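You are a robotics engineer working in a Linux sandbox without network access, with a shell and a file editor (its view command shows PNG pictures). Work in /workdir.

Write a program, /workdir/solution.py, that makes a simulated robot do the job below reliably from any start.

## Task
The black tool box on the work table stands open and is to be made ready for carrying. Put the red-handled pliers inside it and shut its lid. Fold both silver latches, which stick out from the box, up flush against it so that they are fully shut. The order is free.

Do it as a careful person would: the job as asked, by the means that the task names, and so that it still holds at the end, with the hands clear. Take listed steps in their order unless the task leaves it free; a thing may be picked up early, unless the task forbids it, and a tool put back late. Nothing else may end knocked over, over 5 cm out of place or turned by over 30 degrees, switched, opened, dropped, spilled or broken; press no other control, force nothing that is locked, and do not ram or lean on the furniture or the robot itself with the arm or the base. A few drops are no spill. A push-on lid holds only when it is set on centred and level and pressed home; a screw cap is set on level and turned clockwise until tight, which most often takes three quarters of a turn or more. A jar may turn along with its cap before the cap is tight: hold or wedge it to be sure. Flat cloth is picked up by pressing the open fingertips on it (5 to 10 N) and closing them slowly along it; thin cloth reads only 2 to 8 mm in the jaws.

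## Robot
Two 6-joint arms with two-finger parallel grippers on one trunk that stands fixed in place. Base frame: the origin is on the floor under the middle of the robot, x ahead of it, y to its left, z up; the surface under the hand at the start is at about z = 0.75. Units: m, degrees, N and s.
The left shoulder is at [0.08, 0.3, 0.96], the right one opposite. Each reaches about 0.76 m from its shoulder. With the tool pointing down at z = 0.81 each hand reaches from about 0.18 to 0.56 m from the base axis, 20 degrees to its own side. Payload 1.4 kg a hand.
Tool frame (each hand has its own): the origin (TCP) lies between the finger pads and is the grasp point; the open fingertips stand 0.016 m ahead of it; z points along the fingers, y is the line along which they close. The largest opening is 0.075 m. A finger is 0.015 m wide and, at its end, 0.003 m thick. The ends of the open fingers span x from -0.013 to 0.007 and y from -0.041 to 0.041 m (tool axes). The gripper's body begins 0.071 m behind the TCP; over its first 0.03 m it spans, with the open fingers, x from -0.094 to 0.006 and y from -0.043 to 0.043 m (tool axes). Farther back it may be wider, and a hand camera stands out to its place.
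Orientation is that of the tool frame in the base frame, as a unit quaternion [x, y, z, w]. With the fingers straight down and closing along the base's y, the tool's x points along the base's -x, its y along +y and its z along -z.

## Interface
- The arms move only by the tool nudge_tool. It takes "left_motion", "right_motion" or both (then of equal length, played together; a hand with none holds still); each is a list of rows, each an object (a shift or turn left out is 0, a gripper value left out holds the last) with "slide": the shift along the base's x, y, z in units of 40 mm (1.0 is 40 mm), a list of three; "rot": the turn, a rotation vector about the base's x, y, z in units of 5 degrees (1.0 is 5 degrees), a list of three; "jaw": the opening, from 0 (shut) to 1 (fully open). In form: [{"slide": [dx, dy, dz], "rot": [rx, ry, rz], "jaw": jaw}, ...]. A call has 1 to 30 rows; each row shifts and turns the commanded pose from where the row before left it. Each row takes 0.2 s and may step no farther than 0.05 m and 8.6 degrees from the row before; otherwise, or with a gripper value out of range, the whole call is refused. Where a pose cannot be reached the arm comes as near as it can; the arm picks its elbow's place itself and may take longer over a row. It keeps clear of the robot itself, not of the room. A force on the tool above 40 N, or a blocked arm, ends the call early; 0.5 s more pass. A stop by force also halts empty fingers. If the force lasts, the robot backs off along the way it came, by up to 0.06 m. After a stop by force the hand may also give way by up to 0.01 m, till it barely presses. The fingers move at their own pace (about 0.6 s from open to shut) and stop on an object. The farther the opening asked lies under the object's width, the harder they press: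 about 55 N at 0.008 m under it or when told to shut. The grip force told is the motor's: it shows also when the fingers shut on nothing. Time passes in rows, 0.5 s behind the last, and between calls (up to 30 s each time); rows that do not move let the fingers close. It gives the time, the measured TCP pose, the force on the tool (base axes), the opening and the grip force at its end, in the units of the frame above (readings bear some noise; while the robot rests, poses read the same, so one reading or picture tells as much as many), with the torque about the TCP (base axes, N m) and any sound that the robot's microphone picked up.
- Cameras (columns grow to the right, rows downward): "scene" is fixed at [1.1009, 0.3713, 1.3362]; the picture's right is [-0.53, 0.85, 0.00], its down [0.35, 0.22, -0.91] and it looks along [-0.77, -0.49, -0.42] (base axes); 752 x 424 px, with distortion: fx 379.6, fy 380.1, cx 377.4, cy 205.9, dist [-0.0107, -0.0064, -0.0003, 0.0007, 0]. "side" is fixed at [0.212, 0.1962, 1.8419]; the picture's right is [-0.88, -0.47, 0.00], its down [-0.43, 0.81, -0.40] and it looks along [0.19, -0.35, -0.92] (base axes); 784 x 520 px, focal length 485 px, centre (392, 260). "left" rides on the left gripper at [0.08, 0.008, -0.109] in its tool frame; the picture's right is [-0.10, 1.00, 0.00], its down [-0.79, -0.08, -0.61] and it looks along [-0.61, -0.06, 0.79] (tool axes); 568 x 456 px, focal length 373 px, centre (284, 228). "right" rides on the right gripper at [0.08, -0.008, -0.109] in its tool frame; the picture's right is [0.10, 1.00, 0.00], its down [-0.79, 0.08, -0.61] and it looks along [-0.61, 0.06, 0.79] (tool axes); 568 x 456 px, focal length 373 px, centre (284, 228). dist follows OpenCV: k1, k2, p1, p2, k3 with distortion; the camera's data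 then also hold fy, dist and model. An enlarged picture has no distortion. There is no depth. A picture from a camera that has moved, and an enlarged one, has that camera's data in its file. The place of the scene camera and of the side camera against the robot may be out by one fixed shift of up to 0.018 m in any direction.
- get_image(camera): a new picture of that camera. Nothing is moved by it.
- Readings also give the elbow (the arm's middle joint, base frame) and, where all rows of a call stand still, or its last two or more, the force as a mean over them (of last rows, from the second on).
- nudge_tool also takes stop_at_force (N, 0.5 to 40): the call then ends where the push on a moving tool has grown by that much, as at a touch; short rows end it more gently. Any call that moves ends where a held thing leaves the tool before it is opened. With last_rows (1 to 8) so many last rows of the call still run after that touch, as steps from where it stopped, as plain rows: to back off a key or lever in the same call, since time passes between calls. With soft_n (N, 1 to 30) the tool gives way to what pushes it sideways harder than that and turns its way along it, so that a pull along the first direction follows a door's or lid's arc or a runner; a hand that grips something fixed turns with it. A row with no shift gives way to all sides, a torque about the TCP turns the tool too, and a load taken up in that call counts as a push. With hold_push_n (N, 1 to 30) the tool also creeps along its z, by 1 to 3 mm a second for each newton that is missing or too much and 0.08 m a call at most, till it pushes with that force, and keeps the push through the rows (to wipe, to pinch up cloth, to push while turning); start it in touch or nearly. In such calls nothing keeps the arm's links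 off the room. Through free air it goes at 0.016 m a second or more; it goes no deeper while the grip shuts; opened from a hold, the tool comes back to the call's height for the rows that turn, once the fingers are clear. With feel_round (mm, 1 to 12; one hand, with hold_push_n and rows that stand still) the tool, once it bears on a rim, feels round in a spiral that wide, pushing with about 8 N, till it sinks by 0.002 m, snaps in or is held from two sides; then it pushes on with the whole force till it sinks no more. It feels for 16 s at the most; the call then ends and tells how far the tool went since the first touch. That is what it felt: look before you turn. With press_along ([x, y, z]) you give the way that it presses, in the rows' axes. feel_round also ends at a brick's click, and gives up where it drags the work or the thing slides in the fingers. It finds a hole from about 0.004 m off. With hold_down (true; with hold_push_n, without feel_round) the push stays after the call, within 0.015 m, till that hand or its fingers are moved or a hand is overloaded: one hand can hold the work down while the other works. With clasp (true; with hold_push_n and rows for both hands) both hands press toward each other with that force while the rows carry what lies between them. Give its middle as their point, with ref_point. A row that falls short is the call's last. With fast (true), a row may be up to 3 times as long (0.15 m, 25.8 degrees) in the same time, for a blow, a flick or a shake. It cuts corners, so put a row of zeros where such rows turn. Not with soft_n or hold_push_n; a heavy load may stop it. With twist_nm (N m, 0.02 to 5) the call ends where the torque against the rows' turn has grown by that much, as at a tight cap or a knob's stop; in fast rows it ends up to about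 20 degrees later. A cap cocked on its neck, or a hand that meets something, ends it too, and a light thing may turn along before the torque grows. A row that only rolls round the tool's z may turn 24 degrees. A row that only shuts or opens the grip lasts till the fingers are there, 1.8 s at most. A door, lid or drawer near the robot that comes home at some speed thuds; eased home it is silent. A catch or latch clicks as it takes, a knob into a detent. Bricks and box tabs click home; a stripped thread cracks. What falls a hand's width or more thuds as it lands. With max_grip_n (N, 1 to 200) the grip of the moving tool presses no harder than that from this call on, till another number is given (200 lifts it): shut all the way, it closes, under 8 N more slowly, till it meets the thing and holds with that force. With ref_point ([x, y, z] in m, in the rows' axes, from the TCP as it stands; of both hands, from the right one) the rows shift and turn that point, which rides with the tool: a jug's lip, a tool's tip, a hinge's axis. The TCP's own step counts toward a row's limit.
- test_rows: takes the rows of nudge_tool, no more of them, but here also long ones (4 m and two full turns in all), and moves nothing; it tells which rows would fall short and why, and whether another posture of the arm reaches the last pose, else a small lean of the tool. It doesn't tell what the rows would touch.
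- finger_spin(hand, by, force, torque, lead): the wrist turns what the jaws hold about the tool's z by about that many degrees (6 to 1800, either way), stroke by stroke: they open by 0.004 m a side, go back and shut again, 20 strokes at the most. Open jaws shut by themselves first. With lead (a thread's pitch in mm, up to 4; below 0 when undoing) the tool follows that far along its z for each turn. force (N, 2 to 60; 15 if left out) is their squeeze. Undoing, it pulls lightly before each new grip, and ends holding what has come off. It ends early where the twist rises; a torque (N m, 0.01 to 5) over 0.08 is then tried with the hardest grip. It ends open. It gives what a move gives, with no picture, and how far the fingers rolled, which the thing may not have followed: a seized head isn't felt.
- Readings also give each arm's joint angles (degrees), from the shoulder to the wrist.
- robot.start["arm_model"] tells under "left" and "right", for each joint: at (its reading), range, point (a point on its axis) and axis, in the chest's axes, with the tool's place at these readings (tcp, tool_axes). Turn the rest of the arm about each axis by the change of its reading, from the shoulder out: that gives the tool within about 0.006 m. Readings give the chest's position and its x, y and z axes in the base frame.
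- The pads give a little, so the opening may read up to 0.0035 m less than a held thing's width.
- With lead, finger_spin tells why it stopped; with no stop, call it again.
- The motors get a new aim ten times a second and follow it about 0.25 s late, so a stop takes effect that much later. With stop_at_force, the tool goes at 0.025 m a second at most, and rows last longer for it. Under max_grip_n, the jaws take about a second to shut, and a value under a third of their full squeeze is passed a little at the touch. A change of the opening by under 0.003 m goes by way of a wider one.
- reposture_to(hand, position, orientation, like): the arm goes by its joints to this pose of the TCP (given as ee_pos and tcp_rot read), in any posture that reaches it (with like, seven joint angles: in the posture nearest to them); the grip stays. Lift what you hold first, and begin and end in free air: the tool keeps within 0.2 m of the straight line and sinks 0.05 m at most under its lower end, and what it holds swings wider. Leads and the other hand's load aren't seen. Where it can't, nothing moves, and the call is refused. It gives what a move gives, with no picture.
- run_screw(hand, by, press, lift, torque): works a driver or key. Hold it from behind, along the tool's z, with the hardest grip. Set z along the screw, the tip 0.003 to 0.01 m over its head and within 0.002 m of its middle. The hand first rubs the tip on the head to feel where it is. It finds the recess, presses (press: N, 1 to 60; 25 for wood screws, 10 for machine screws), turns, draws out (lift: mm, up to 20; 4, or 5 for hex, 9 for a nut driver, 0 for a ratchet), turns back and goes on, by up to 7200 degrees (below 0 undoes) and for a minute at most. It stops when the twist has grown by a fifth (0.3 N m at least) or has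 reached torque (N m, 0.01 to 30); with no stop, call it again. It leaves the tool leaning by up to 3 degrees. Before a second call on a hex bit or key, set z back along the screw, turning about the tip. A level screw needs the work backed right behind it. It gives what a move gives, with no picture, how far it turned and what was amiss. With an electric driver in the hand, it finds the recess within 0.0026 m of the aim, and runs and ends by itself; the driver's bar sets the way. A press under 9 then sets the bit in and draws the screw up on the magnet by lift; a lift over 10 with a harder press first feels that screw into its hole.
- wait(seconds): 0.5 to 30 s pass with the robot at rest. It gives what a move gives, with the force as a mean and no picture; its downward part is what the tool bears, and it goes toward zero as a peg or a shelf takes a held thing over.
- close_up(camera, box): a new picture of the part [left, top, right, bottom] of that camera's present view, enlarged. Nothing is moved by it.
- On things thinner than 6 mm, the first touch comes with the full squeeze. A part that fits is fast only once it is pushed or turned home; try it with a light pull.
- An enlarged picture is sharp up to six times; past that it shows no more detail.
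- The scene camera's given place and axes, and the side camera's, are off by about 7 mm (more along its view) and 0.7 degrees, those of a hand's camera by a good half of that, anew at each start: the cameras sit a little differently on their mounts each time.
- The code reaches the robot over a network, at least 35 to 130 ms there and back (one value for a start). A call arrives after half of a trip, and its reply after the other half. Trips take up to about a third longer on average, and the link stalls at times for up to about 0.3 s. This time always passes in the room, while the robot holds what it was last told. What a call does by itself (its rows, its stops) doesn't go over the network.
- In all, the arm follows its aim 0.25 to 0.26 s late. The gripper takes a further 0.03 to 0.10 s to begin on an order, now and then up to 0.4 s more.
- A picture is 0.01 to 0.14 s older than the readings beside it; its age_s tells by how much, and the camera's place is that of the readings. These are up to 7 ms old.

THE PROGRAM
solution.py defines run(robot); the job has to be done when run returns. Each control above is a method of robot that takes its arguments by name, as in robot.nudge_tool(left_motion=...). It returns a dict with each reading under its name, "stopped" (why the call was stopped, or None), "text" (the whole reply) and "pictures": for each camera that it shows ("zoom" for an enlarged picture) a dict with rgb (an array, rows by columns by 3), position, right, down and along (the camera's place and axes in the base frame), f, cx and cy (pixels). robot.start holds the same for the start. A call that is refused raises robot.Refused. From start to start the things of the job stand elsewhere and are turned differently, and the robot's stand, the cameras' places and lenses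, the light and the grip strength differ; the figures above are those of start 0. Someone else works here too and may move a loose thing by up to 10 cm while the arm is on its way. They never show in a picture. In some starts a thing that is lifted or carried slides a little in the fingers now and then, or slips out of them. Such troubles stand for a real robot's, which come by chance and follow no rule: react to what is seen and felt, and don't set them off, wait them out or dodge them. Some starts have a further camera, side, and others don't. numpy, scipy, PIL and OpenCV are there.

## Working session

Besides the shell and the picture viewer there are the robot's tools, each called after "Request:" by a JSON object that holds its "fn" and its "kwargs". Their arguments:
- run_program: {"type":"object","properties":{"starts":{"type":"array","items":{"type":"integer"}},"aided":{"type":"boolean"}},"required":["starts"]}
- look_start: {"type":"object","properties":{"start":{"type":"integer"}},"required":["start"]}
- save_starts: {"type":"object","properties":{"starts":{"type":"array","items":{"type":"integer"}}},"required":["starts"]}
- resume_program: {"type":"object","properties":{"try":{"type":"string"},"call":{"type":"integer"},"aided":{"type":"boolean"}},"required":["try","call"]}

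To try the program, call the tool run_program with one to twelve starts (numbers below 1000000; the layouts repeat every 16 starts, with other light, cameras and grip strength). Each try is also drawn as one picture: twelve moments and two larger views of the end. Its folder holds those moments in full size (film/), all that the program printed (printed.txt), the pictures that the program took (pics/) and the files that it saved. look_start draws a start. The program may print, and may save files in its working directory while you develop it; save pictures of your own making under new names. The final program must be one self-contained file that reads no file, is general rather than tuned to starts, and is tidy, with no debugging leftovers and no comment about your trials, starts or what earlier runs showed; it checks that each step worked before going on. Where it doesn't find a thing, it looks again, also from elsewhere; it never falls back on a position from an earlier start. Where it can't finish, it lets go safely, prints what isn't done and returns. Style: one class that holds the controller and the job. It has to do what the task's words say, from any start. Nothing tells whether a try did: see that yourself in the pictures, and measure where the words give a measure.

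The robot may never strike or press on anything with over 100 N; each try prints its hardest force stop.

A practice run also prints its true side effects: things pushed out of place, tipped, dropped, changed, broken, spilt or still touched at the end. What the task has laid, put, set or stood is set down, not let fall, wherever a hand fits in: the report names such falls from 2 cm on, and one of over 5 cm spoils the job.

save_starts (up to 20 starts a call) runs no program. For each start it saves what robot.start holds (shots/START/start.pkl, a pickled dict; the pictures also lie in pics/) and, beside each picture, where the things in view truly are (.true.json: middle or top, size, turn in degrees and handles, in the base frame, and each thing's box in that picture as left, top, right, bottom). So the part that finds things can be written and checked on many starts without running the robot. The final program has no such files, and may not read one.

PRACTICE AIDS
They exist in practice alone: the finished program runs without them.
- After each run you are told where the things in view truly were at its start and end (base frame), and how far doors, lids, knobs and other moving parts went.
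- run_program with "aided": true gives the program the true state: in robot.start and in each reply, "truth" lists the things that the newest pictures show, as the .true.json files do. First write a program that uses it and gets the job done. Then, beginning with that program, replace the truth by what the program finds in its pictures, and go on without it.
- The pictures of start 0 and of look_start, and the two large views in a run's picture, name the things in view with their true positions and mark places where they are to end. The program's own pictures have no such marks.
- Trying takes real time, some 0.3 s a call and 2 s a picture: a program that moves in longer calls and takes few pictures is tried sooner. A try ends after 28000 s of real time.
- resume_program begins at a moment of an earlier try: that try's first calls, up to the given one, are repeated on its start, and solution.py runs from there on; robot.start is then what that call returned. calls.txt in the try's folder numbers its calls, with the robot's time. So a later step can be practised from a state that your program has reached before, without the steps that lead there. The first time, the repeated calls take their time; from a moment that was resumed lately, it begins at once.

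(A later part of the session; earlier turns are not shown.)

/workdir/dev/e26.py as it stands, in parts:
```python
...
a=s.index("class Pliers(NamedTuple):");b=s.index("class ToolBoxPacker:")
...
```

View /workdir/v/inbox.jpg

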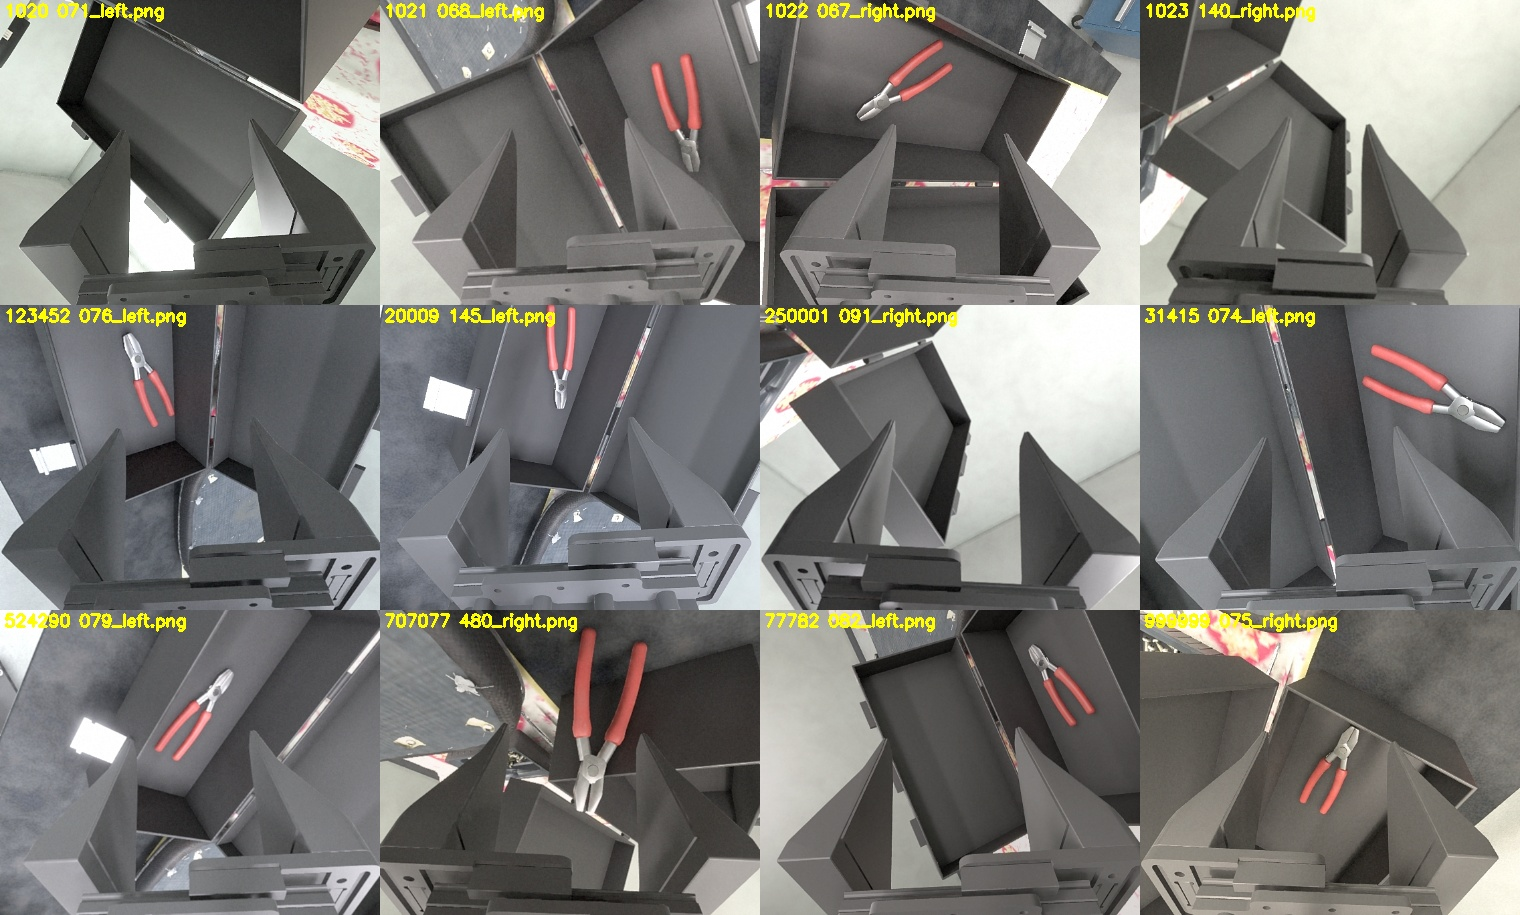

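```bash
cd /workdir; for s in 1020 1023 250001; do echo $s; ls runs/036_start$s/pics/*.png | xargs -n1 basename | tr '\n' ' ' | fold -w 200 | tail -6; echo; done; cat dev/mp.py
```

```text
1020
000_left.png 000_right.png 000_scene.png 000_side.png 006_side.png 007_scene.png 008_side.png 011_right.png 014_right.png 016_right.png 024_right.png 037_right.png 042_side.png 043_scene.png 046_right
.png 068_left.png 071_left.png 072_side.png 073_scene.png 075_left.png 086_side.png 087_scene.png 090_right.png 104_side.png 105_scene.png 109_right.png 110_side.png 111_scene.png 113_right.png 125_ri
ght.png 126_side.png 127_scene.png 129_right.png 139_right.png 140_side.png 141_scene.png 
1023
000_left.png 000_right.png 000_scene.png 000_side.png 006_side.png 007_scene.png 008_side.png 012_right.png 016_left.png 019_left.png 027_left.png 033_side.png 034_scene.png 038_right.png 042_right.pn
g 044_right.png 053_right.png 065_right.png 082_right.png 086_left.png 088_left.png 096_left.png 107_left.png 111_side.png 112_scene.png 115_left.png 137_right.png 140_right.png 141_side.png 142_scene
.png 144_right.png 152_side.png 153_scene.png 156_right.png 157_side.png 158_scene.png 160_right.png 169_right.png 170_side.png 171_scene.png 174_left.png 186_left.png 187_side.png 188_scene.png 
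250001
000_left.png 000_right.png 000_scene.png 000_side.png 006_side.png 007_scene.png 008_side.png 012_right.png 017_left.png 019_left.png 027_left.png 040_left.png 057_left.png 062_side.png 063_scene.png 
066_left.png 087_left.png 091_right.png 092_side.png 093_scene.png 095_right.png 104_side.png 105_scene.png 110_right.png 111_side.png 112_scene.png 116_left.png 126_left.png 127_side.png 128_scene.pn
g 130_left.png 142_left.png 143_side.png 144_scene.png 
import sys,glob,os,cv2,numpy as np
d=sys.argv[1]; t=[]
for n in sys.argv[2:]:
    f=glob.glob(f'/workdir/runs/{d}/pics/{int(n):03d}_*.png')[0]
    im=cv2.imread(f); im=(255*(im/255.)**0.8).astype(np.uint8); im=cv2.resize(im,(510,400))
    cv2.putText(im,os.path.basename(f),(4,16),0,0.55,(0,255,255),2); t.append(im)
while len(t)%3: t.append(0*t[0])
cv2.imwrite('/workdir/v/a.jpg',np.vstack([np.hstack(t[i:i+3]) for i in range(0,len(t),3)]))
```

```bash
cd /workdir; python - <<'E'
import cv2,numpy as np
t=[]
for d,ns in (('1020',['046_right','068_left']),('1023',['115_left','137_right']),('250001',['066_left','087_left'])):
    for n in ns:
        im=cv2.imread(f'runs/036_start{d}/pics/{n}.png'); im=(255*(im/255.)**0.75).astype(np.uint8); im=cv2.resize(im,(400,320))
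        cv2.putText(im,d+' '+n,(4,16),0,0.55,(0,255,255),2); t.append(im)
cv2.imwrite('v/a.jpg',np.vstack([np.hstack(t[0::2]),np.hstack(t[1::2])]))
E
```

```text
(no output)
```

View /workdir/v/a.jpg

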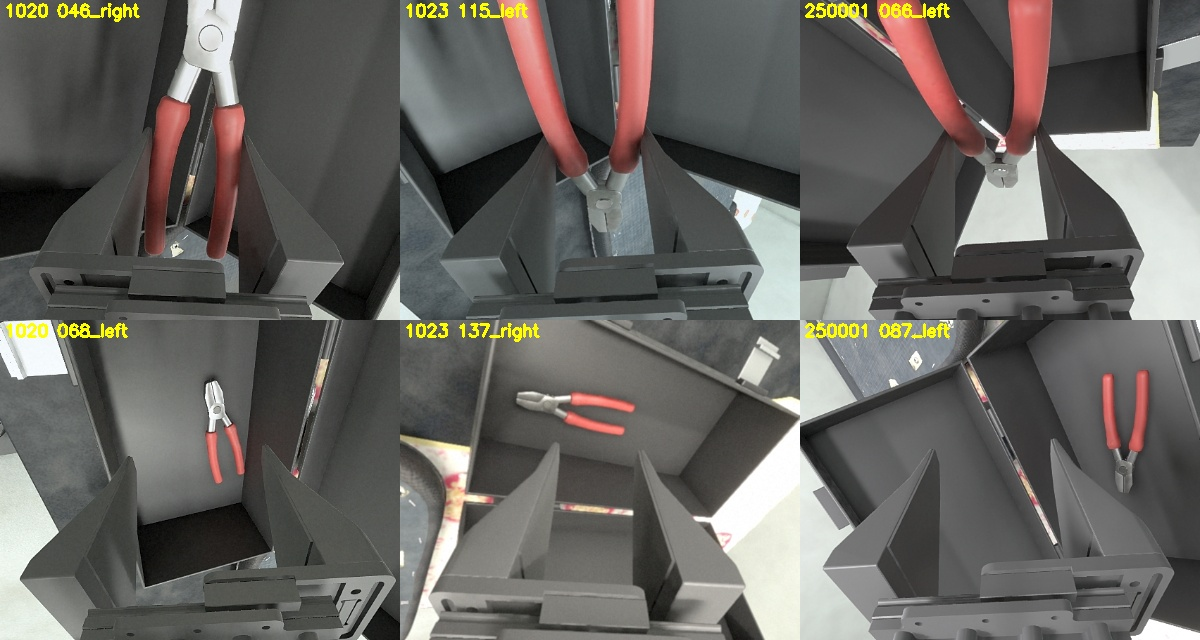

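```bash
cd /workdir; sed -n 1,420p main.py
```

```text
"""Puts the pliers into the tool box, eases its lid shut and folds up both latches.

The box is found by fitting a model of its edges to the pictures. Every fit also tells how far
that camera and its arm are out, so the hands are aimed by where they truly are. Each step picks
the best of many tool paths by reach and clearance, and is checked before the next one begins.
Units are metres and degrees; joint angles and the estimator's state are in radians.
"""
from collections import namedtuple

import cv2
import numpy as np
from numpy.linalg import inv, norm
from scipy.ndimage import map_coordinates
from scipy.optimize import differential_evolution, minimize
from scipy.spatial.transform import Rotation

X, Y, Z = range(3)
SIDES = ("left", "right")

# The box. Its frame lies in the middle of its floor: x toward the hinge, y along it, z up.
DEPTH, LENGTH, WALL = 0.1025, 0.2, 0.003  # half depth, half length, wall
BOTTOM, RIM, LID_TOP = -0.004, 0.1185, 0.1745
HINGE = (0.108, 0.0, 0.1195)
LATCH_PIVOTS = ((-0.1085, 0.11, 0.091), (-0.1085, -0.11, 0.091))
LATCH_PLATE = ((-0.0115, -0.021, -0.002), (-0.0085, 0.021, 0.052))  # from its pivot, when shut
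BODY, LID, LEFT_LATCH, RIGHT_LATCH = range(4)
PART_NAMES = ("body", "lid", "left latch", "right latch")
WIDE_OPEN = (0.0, 105.0, 100.0, 100.0)
HANDOVER = 60.0  # a lid that is out of reach is drawn to this angle by one hand, for the other to take
# The fingertips' track (x, z): down in front of a latch, in under it, up, home, and away again.
LATCH_TRACK = ((-0.2, 0.16), (-0.19, 0.05), (-0.135, 0.05), (-0.135, 0.105), (-0.129, 0.121), (-0.113, 0.121),
               (-0.18, 0.16))

# The pliers. Their frame lies in the pivot, x toward the jaws; the lines (x, y) are those of the left half.
HANDLE = ((-0.125, 0.0205), (-0.105, 0.021), (-0.087, 0.021), (-0.067, 0.019), (-0.047, 0.0168), (-0.036, 0.015))
STEEL = ((-0.026, 0.0125), (-0.01, 0.007), (0.0, 0.0), (0.016, -0.006), (0.036, -0.004))
PLIERS_BALANCE = -0.052  # where they are carried
PLIERS_MIDDLE = 0.009  # above what they lie on
DANGLING = ((0, 0, -0.045), (0, 0, -0.085))  # from the tool, should they swing down in the fingers
HELD = 0.05  # the jaws' opening across both handles
PITCHES = (-30, -15, 0, 15, 30)  # of the tool along the pliers
# Where they are and how far they are spread; how well they matched in a picture, and how much of them showed.
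Pliers = namedtuple("Pliers", "pose spread score shown", defaults=(0.0, 0.0, 0.0))

# The robot.
TABLE = 0.75
CLUTTER = 0.09  # the hands travel higher than this above the table
OBSTACLE = (0.05, 0.12, CLUTTER / 2)  # the half size given to a thing that a hand has met there
JOINT_ERRORS = np.radians([1.0, 1.0, 1.5, 3.5, 2.0, 4.0])  # typical, between the read and the true angles
BUMP = 12.0  # newtons; more than the joints' friction shows on the way down
OPEN, PINCH = 0.075, 0.038  # openings of the jaws
UPPER_ARM, FOREARM, FOREARM_CRANK, WRIST = 0.264, 0.2522, 0.2402, 0.074
TOOL_LENGTH, TOOL_CRANK = 0.1663, 0.044
TRUNK = (((-0.06, -0.44, 0.8), (0.17, 0.44, 0.87)), ((-0.05, -0.04, 0.87), (0.04, 0.04, 1.6)))
DOWN = np.diag([-1.0, 1.0, -1.0, 1.0])
FINGERTIP = np.array([(1, 0, 0, 0.003), (0, 1, 0, 0), (0, 0, 1, -0.016), (0, 0, 0, 1)])  # the tool, from its tips
# Balls (x, y, z, radius) in the tool's frame; a finger's y counts from its pad outward.
FINGER_BALLS = np.array([
    (-0.005, 0.001, 0.010, 0.007), (-0.007, 0.003, -0.004, 0.011), (-0.005, 0.006, -0.022, 0.012),
    (-0.025, 0.005, -0.022, 0.011), (-0.008, 0.012, -0.044, 0.016), (-0.035, 0.012, -0.044, 0.016),
    (-0.060, 0.012, -0.050, 0.014), (-0.082, 0.012, -0.060, 0.013), (-0.008, 0.017, -0.065, 0.016),
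    (-0.045, 0.017, -0.065, 0.016)])
HAND_BALLS = np.array(
    [(x, y, -0.075, 0.017) for x in (-0.008, -0.044, -0.08) for y in (-0.034, -0.011, 0.011, 0.034)]
    + [(-0.044, 0, z, 0.033) for z in (-0.1, -0.135, -0.17)] + [(-0.08, 0, -0.095, 0.02)]
    + [(x, 0, -0.12, 0.012) for x in (0.0, 0.025, 0.05)] + [(0.086, 0, -0.117, 0.025)])

# The rows of the estimator's state, six values each: the box's pose, and the errors of the arms and cameras.
ROWS = {"box": 0, "left arm": 1, "right arm": 2, "left": 3, "right": 4, "scene": 5, "side": 6, "shoulders": 7}


def other(side):
    return "left" if side == "right" else "right"


def turn(axis, degrees):
    """Turns about a frame's own axis, as 4 x 4 matrices."""
    angle = np.radians(degrees)
    pose = np.zeros(np.shape(angle) + (4, 4)) + np.eye(4)
    i, j = (axis + 1) % 3, (axis + 2) % 3
    pose[..., i, i] = pose[..., j, j] = np.cos(angle)
    pose[..., j, i], pose[..., i, j] = np.sin(angle), -np.sin(angle)
    return pose


def shift(x=0.0, y=0.0, z=0.0):
    """Shifts, as 4 x 4 matrices."""
    offset = np.stack(np.broadcast_arrays(x, y, z), -1)
    pose = np.zeros(offset.shape[:-1] + (4, 4)) + np.eye(4)
    pose[..., :3, 3] = offset
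    return pose


def to_pose(vector):
    """The pose for a shift and a rotation vector."""
    vector = np.asarray(vector, float)
    pose = shift(vector[..., 0], vector[..., 1], vector[..., 2])
    pose[..., :3, :3] = Rotation.from_rotvec(vector[..., 3:]).as_matrix()
    return pose


def to_vector(pose):
    """The shift and the rotation vector of a pose."""
    return np.r_[pose[:3, 3], Rotation.from_matrix(pose[:3, :3]).as_rotvec()]


def about(pose, change):
    """The change, made about the pose's origin along the base's axes."""
    return shift(*pose[:3, 3]) @ change @ shift(*-pose[:3, 3])


def place(pose, points):
    """Points (n, 3) of a frame in the frame that holds it."""
    return np.asarray(points) @ np.swapaxes(pose[..., :3, :3], -1, -2) + pose[..., None, :3, 3]


def grid(*values):
    """All combinations of the values, each as a column."""
    return [axis.reshape(-1, 1) for axis in np.meshgrid(*(np.asarray(v, float) for v in values))]


def distances(points, frame, half):
    """From points to a cuboid; below zero inside it."""
    beyond = abs((points - frame[:3, 3]) @ frame[:3, :3]) - half
    return norm(np.maximum(beyond, 0), axis=-1) + np.minimum(beyond.max(-1), 0)


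def leaning(heading, tilt, lean=0.0):
    """The tool with its fingers down, tilted forward by tilt and sideways by lean."""
    return turn(Z, heading) @ turn(X, lean) @ turn(Y, -np.asarray(tilt)) @ DOWN


def best_of(plans):
    """The plan with the highest merit, or None."""
    return max(filter(None, plans), key=lambda plan: plan[0], default=None)


def outline(pliers, half=HANDLE + STEEL):
    """Points (x, y) of the pliers' left half and their twins on the right, in the frame that holds the pliers."""
    left = np.c_[half, np.zeros(len(half))] @ turn(Z, pliers.spread / 2)[..., :3, :3]
    return place(pliers.pose, np.concatenate([left, left * (1, -1, 1)], -2))


def breadth(pliers, along):
    """Across both halves, at that place along them."""
    x, y = np.transpose(HANDLE + STEEL)
    return 2 * (np.interp(along, x, abs(y)) + abs(along) * np.tan(np.radians(pliers.spread / 2))) + 0.012


def middle(pliers):
    return place(pliers.pose, [(PLIERS_BALANCE, 0, 0)])[0]


def moved(pliers, change):
    return pliers._replace(pose=change @ pliers.pose)


def tints(rgb):
    """How red and how bright the pixels are, each from 0 to 1."""
    r, g, b = np.float32(rgb).transpose(2, 0, 1)
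    saturation = (r - np.maximum(g, b)) / (np.minimum(r, 160) + 15)  # overexposed handles look pink
    red = np.clip((saturation - 0.15) / 0.2, 0, 1) * np.clip(3 - 10 * (g - b) / (r + 15), 0, 1)
    return red, np.clip((np.minimum(g, b) - 60) / 70, 0, 1)


def likely(match):
    return match.score > 0.56 and match.shown > 0.2


def sure(match):
    return match.score > 0.68 and match.shown > 0.85


class ToolBoxPacker:
    """The controller and the job. A step that cannot go on raises RuntimeError."""

    def __init__(self, robot):
        self.robot = robot
        self.reading = start = robot.start
        self.rng = np.random.default_rng(0)
        self.fixed_cameras = [name for name in ("side", "scene") if name in start["pictures"]]
        self.shoulder, self.joint_sign, self.joint_range = {}, {}, {}
        for side in SIDES:
            model = start["arm_model"][side]
            points, axes = np.array(model["point"]) + start["chest position"], np.array(model["axis"])
            self.shoulder[side] = np.r_[points[0, :2], points[1, 2]]
            self.joint_sign[side] = np.sign([axes[0, Z], 1, 1, 1, -axes[5, X], -axes[6, Z]])
            self.joint_range[side] = np.sort([self.joints_from(side, end) for end in np.transpose(model["range"])], 0)
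        self.aim = {side: self.read_pose(side) for side in SIDES}
        self.trim = {side: np.zeros(3) for side in SIDES}
        self.jaw = {side: OPEN for side in SIDES}
        self.adrift = set()  # the hands whose commanded pose is known only roughly since a stop
        self.load = {side: None for side in SIDES}  # the pliers, in the frame of the tool that holds them
        self.pliers = None  # where they were last known to lie
        self.obstacles = []  # the frames of things met beside them; x points into each
        self.way_up = None  # the path on which they were lifted
        self.drawn = {}  # for a hand that holds the lid, the path on which it has drawn it
        self.ease = {}  # each hand's merit in setting them down, by PITCHES
        self.lenses = {side: dict(start["pictures"][side]) for side in SIDES}
        self.lens_mounts = {side: inv(self.aim[side]) @ self.given_pose(self.lenses[side]) for side in SIDES}

        self.state = np.zeros((len(ROWS), 6))
        self.state[0, Z] = TABLE + 0.01
        self.covariance = self.first_covariance()
        self.last_look = {side: self.read_joints(side) for side in SIDES}
        self.box_found = False
        self.angles = np.array(WIDE_OPEN)
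        self.build_box_model()

    # ------------------------------------------------------------------ kinematics

    def joints_from(self, side, degrees):
        """Heading, shoulder, elbow, wrist pitch, wrist swing and roll from the seven readings."""
        return np.radians(np.delete(degrees, 2) - [0, 0, 0, 0, 90, 0]) * self.joint_sign[side]

    def read_joints(self, side):
        return self.joints_from(side, self.reading[side + "_joint angles"])

    def read_pose(self, side):
        pose = shift(*self.reading[side + "_ee_pos"])
        pose[:3, :3] = Rotation.from_quat(self.reading[side + "_tcp_rot"]).as_matrix()
        return pose

    def joint_errors(self, side):
        return self.state[ROWS[side + " arm"]]

    def shoulder_error(self, side, state=None):
        """The shift of a whole arm against its readings."""
        return (self.state if state is None else state)[ROWS["shoulders"]].reshape(2, 3)[SIDES.index(side)]

    def joints(self, side):
        """The joints' true angles."""
        return self.inverse(side, shift(*self.shoulder_error(side)) @ self.read_pose(side))[0] + self.joint_errors(side)

    def tool(self, side):
        """The tool's true pose."""
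        return self.forward(side, self.joints(side))

    def links(self, side, joints):
        """The frames of the upper arm, the forearm, the wrist and the tool; z runs along each."""
        q = np.moveaxis(np.degrees(joints), -1, 0)
        crank = np.degrees(FOREARM_CRANK)
        shoulder = self.shoulder[side] + self.shoulder_error(side)
        upper = shift(*shoulder) @ turn(Z, q[0]) @ shift(x=0.02) @ turn(Y, q[1])
        fore = upper @ shift(z=UPPER_ARM) @ turn(Y, q[2] - crank)
        wrist = fore @ shift(z=FOREARM) @ turn(Y, q[3] + crank)
        tool = wrist @ shift(z=WRIST) @ turn(X, q[4]) @ turn(Z, q[5]) @ shift(TOOL_CRANK, 0, TOOL_LENGTH)
        return upper, fore, wrist, tool

    def forward(self, side, joints):
        return self.links(side, joints)[-1]

    def inverse(self, side, pose, least_bend=0.0):
        """The joint angles for tool poses, and the degrees left to the nearest joint limit.

        The arm falls short of poses for which its elbow would bend by less than least_bend degrees.
        """
        x, z = pose[..., :3, X], pose[..., :3, Z]
        centre = pose[..., :3, 3] - TOOL_LENGTH * z - TOOL_CRANK * x - self.shoulder[side] - self.shoulder_error(side)
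        heading = np.arctan2(centre[..., Y], centre[..., X])
        cos, sin = np.cos(heading), np.sin(heading)
        swing = np.arcsin(np.clip(z[..., X] * sin - z[..., Y] * cos, -1, 1))
        pitch = (np.arctan2(z[..., X] * cos + z[..., Y] * sin, z[..., Z]) + 0.6) % (2 * np.pi) - 0.6
        out = np.hypot(centre[..., X], centre[..., Y]) - 0.02 - WRIST * np.sin(pitch)
        up = centre[..., Z] - WRIST * np.cos(pitch)
        straightness = (out**2 + up**2 - UPPER_ARM**2 - FOREARM**2) / (2 * UPPER_ARM * FOREARM)
        bend = np.arccos(np.clip(straightness, -1, np.cos(np.radians(least_bend))))
        shoulder = np.arctan2(out, up) - np.arctan2(FOREARM * np.sin(bend), UPPER_ARM + FOREARM * np.cos(bend))
        elbow = bend + FOREARM_CRANK
        unrolled = np.stack([np.cos(pitch) * cos, np.cos(pitch) * sin, -np.sin(pitch)], -1)
        roll = np.arctan2((x * np.cross(z, unrolled)).sum(-1), (x * unrolled).sum(-1))
        joints = np.stack([heading, shoulder, elbow, pitch - shoulder - elbow, swing, roll], -1)
        return joints, self.joint_room(side, joints)

    def joint_room(self, side, joints):
        """Degrees to the nearest limit, by the true and by the read angles; a straight elbow is one."""
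        low, high = self.joint_range[side]
        errors = self.joint_errors(side)
        room = np.minimum(joints - low - np.maximum(errors, 0), high - joints + np.minimum(errors, 0)).min(-1)
        return np.degrees(np.minimum(room, joints[..., 2] - FOREARM_CRANK - np.radians(14)))

    # ------------------------------------------------------------------ the box and the room

    def build_box_model(self):
        """Sets up the box's solids and points along its edges, each in the frame of the shut box."""
        solids, edges = [], []
        for part, closed, rim in ((BODY, BOTTOM, RIM), (LID, LID_TOP, RIM + 0.001)):
            inner = closed + (-BOTTOM if part == BODY else -WALL)
            name = PART_NAMES[part]
            solids.append((part, "floor" if part == BODY else name, (-DEPTH, -LENGTH, closed), (DEPTH, LENGTH, inner)))
            for s in (-1, 1):
                solids.append((part, name, (s * DEPTH, -LENGTH, closed), (s * (DEPTH - WALL), LENGTH, rim)))
                solids.append((part, "lid side" if part == LID else name,
                               (-DEPTH, s * LENGTH, closed), (DEPTH, s * (LENGTH - WALL), rim)))
            for inset, far in ((0.0, closed), (WALL, inner)):
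                corners = np.array([(-1, -1), (-1, 1), (1, 1), (1, -1)]) * (DEPTH - inset, LENGTH - inset)
                for a, b in zip(corners, np.roll(corners, 1, 0)):
                    edges += [(part, (*a, rim), (*b, rim)), (part, (*a, far), (*b, far)), (part, (*a, rim), (*a, far))]
        solids.append((LID, "handle", (-0.008, -0.075, LID_TOP + 0.022), (0.008, 0.075, LID_TOP + 0.038)))
        for part, pivot in zip((LEFT_LATCH, RIGHT_LATCH), LATCH_PIVOTS):
            low, high = np.add(LATCH_PLATE, pivot)
            solids.append((part, PART_NAMES[part], low, high))
            x = (low[X] + high[X]) / 2
            corners = [(x, low[Y], low[Z]), (x, low[Y], high[Z]), (x, high[Y], high[Z]), (x, high[Y], low[Z])]
            edges += [(part, a, b) for a, b in zip(corners, corners[1:])]
        self.solid_part, self.solid_name, low, high = (np.array(column) for column in zip(*solids))
        self.solid_frame, self.solid_half = shift(*((low + high) / 2).T), abs(high - low) / 2
        starts, steps, parts, numbers = [], [], [], []
        for number, (part, a, b) in enumerate(edges):
            count = int(norm(np.subtract(b, a)) / (0.014 if part <= LID else 0.006))
            starts.append(np.linspace(a, b, 2 * count + 1)[1::2])
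            steps += [np.subtract(b, a) / count] * count
            parts += [part] * count
            numbers += [number] * count
        self.edge_point, self.edge_step = np.vstack(starts), np.array(steps)
        self.edge_part, self.edge_number = np.array(parts), np.array(numbers)

    @staticmethod
    def part_pose(part, angle):
        """Where the lid or a latch stands in the box's frame when it is open by that angle."""
        pivot = np.array(HINGE if part == LID else LATCH_PIVOTS[part - LEFT_LATCH])
        return shift(*pivot) @ turn(Y, angle if part == LID else -np.asarray(angle)) @ shift(*-pivot)

    def part_poses(self, angles):
        return np.array([np.eye(4)] + [self.part_pose(part, angles[part]) for part in range(LID, RIGHT_LATCH + 1)])

    def edges(self, angles):
        """The points on the box's edges and the step from each to the next, in the box's frame."""
        poses = self.part_poses(angles)[self.edge_part]
        points = np.einsum("nij,nj->ni", poses[:, :3, :3], self.edge_point) + poses[:, :3, 3]
        return points, np.einsum("nij,nj->ni", poses[:, :3, :3], self.edge_step)

    @staticmethod
    def box_from(vector):
        x, y, z, roll, pitch, yaw = np.moveaxis(vector, -1, 0)
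        return shift(x, y, z) @ turn(Z, np.degrees(yaw)) @ turn(Y, np.degrees(pitch)) @ turn(X, np.degrees(roll))

    @property
    def box(self):
        return self.box_from(self.state[0])

    @property
    def table(self):
        """The table's height: that of the box's lower end."""
        if not self.box_found:
            return TABLE
        return place(self.box, [(0, -LENGTH, BOTTOM), (0, LENGTH, BOTTOM)])[:, Z].min()

    def solids(self, angles=None, box=None, floor=0.0):
        """The frames, half sizes and names of all that is in the way, with the table raised by floor."""
        low, high = np.transpose(TRUNK + (((-2, -2, 0), (2, 2, self.table + floor)),), (1, 0, 2))
        frames, halves, names = shift(*((low + high) / 2).T), (high - low) / 2, np.array(["trunk", "trunk", "table"])
        for frame in self.obstacles:
            frames, halves = np.vstack([frames, [frame]]), np.vstack([halves, OBSTACLE])
            names = np.r_[names, ["obstacle"]]
        if box is None and not self.box_found:
            return frames, halves, names
        parts = self.part_poses(self.angles if angles is None else angles)[self.solid_part]
        placed = (self.box if box is None else box) @ parts @ self.solid_frame
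        return np.vstack([frames, placed]), np.vstack([halves, self.solid_half]), np.r_[names, self.solid_name]

    def balls(self, side, joints, jaw):
        """Balls that cover an arm: those of the fingers, the hand, the forearm and the upper arm."""
        upper, fore, wrist, tool = self.links(side, joints)
        finger = FINGER_BALLS + (0, jaw / 2, 0, 0)
        groups = (
            (tool, np.vstack([finger, finger * (1, -1, 1, 1)])),
            (tool, HAND_BALLS),
            (wrist, np.array([(0, 0, 0, 0.044), (-0.04, 0, WRIST, 0.04), (-0.068, 0, WRIST, 0.04)])),
            (fore, np.array([(-0.055 * (1 - s), 0, s * FOREARM, 0.038) for s in (0.2, 0.4, 0.6, 0.8)])),
            (upper, np.array([(0, 0, s * UPPER_ARM, 0.045) for s in (-0.15, 0, 0.2, 0.4, 0.6, 0.8, 1)])))
        return [(place(frame, balls[:, :3]), balls[:, 3]) for frame, balls in groups]

    def arm_balls(self, side, parked=False):
        """The centres and radii of all balls of an arm, where it is or where it is parked."""
        joints = self.inverse(side, self.rest_pose(side))[0] if parked else self.joints(side)
        centres, radii = zip(*self.balls(side, joints, self.reading[side + "_grip_width"]))
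        return np.vstack(centres), np.concatenate(radii)

    def clearance(self, side, joints, jaw, solids, touch=(), load=None, parked=False):
        """The least distance of the arm from the solids, from itself and from the other arm (as it is, or parked).

        The fingers and the pliers in them (load) may touch the solids named in touch.
        """
        frames, halves, names = solids
        fingers, hand, wrist, fore, upper = self.balls(side, joints, jaw)
        soft = [fingers]
        if load is not None:
            tool = self.forward(side, joints)
            points = np.concatenate([place(tool, outline(load)), tool[..., None, :3, 3] + DANGLING], -2)
            soft.append((points, np.full(points.shape[-2], 0.014)))
        other_arm = self.arm_balls(other(side), parked)
        least = np.full(joints.shape[:-1], np.inf)
        for groups, skipped in ((soft, touch), ([hand, wrist, fore], ())):
            centres = np.concatenate([group[0] for group in groups], -2)
            radii = np.concatenate([group[1] for group in groups])
            for frame, half, name in zip(frames, halves, names):
                if name not in skipped:
                    least = np.minimum(least, (distances(centres, frame, half) - radii).min(-1))
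        pairs = [(group, upper) for group in (*soft, hand)]
        pairs += [(group, other_arm) for group in (*soft, hand, wrist, fore)]
        for (a, radii_a), (b, radii_b) in pairs:
            squares = (a**2).sum(-1)[..., None] + (b**2).sum(-1)[..., None, :] - 2 * a @ np.swapaxes(b, -1, -2)
            least = np.minimum(least, (np.sqrt(np.maximum(squares, 0)) - radii_a[:, None] - radii_b).min((-1, -2)))
        return least

    # ------------------------------------------------------------------ moving

    def move(self, side, poses, jaw=None, pace=0.03):
        """Takes the tool through true poses in straight lines, pace metres a row at most.

        The elbow is kept bent, since an outstretched arm reads its own friction as a large force.
        """
        self.jaw[side] = self.jaw[side] if jaw is None else jaw
        joints = self.inverse(side, np.reshape(poses, (-1, 4, 4)))[0] - self.joint_errors(side)
        joints = self.inverse(side, shift(*self.trim[side]) @ self.forward(side, joints), least_bend=18)[0]
        rows = []
        for goal in shift(*-self.shoulder_error(side)) @ self.forward(side, joints):
            slide = goal[:3, 3] - self.aim[side][:3, 3]
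            rotation = np.degrees(to_vector(goal @ inv(self.aim[side]))[3:])
```

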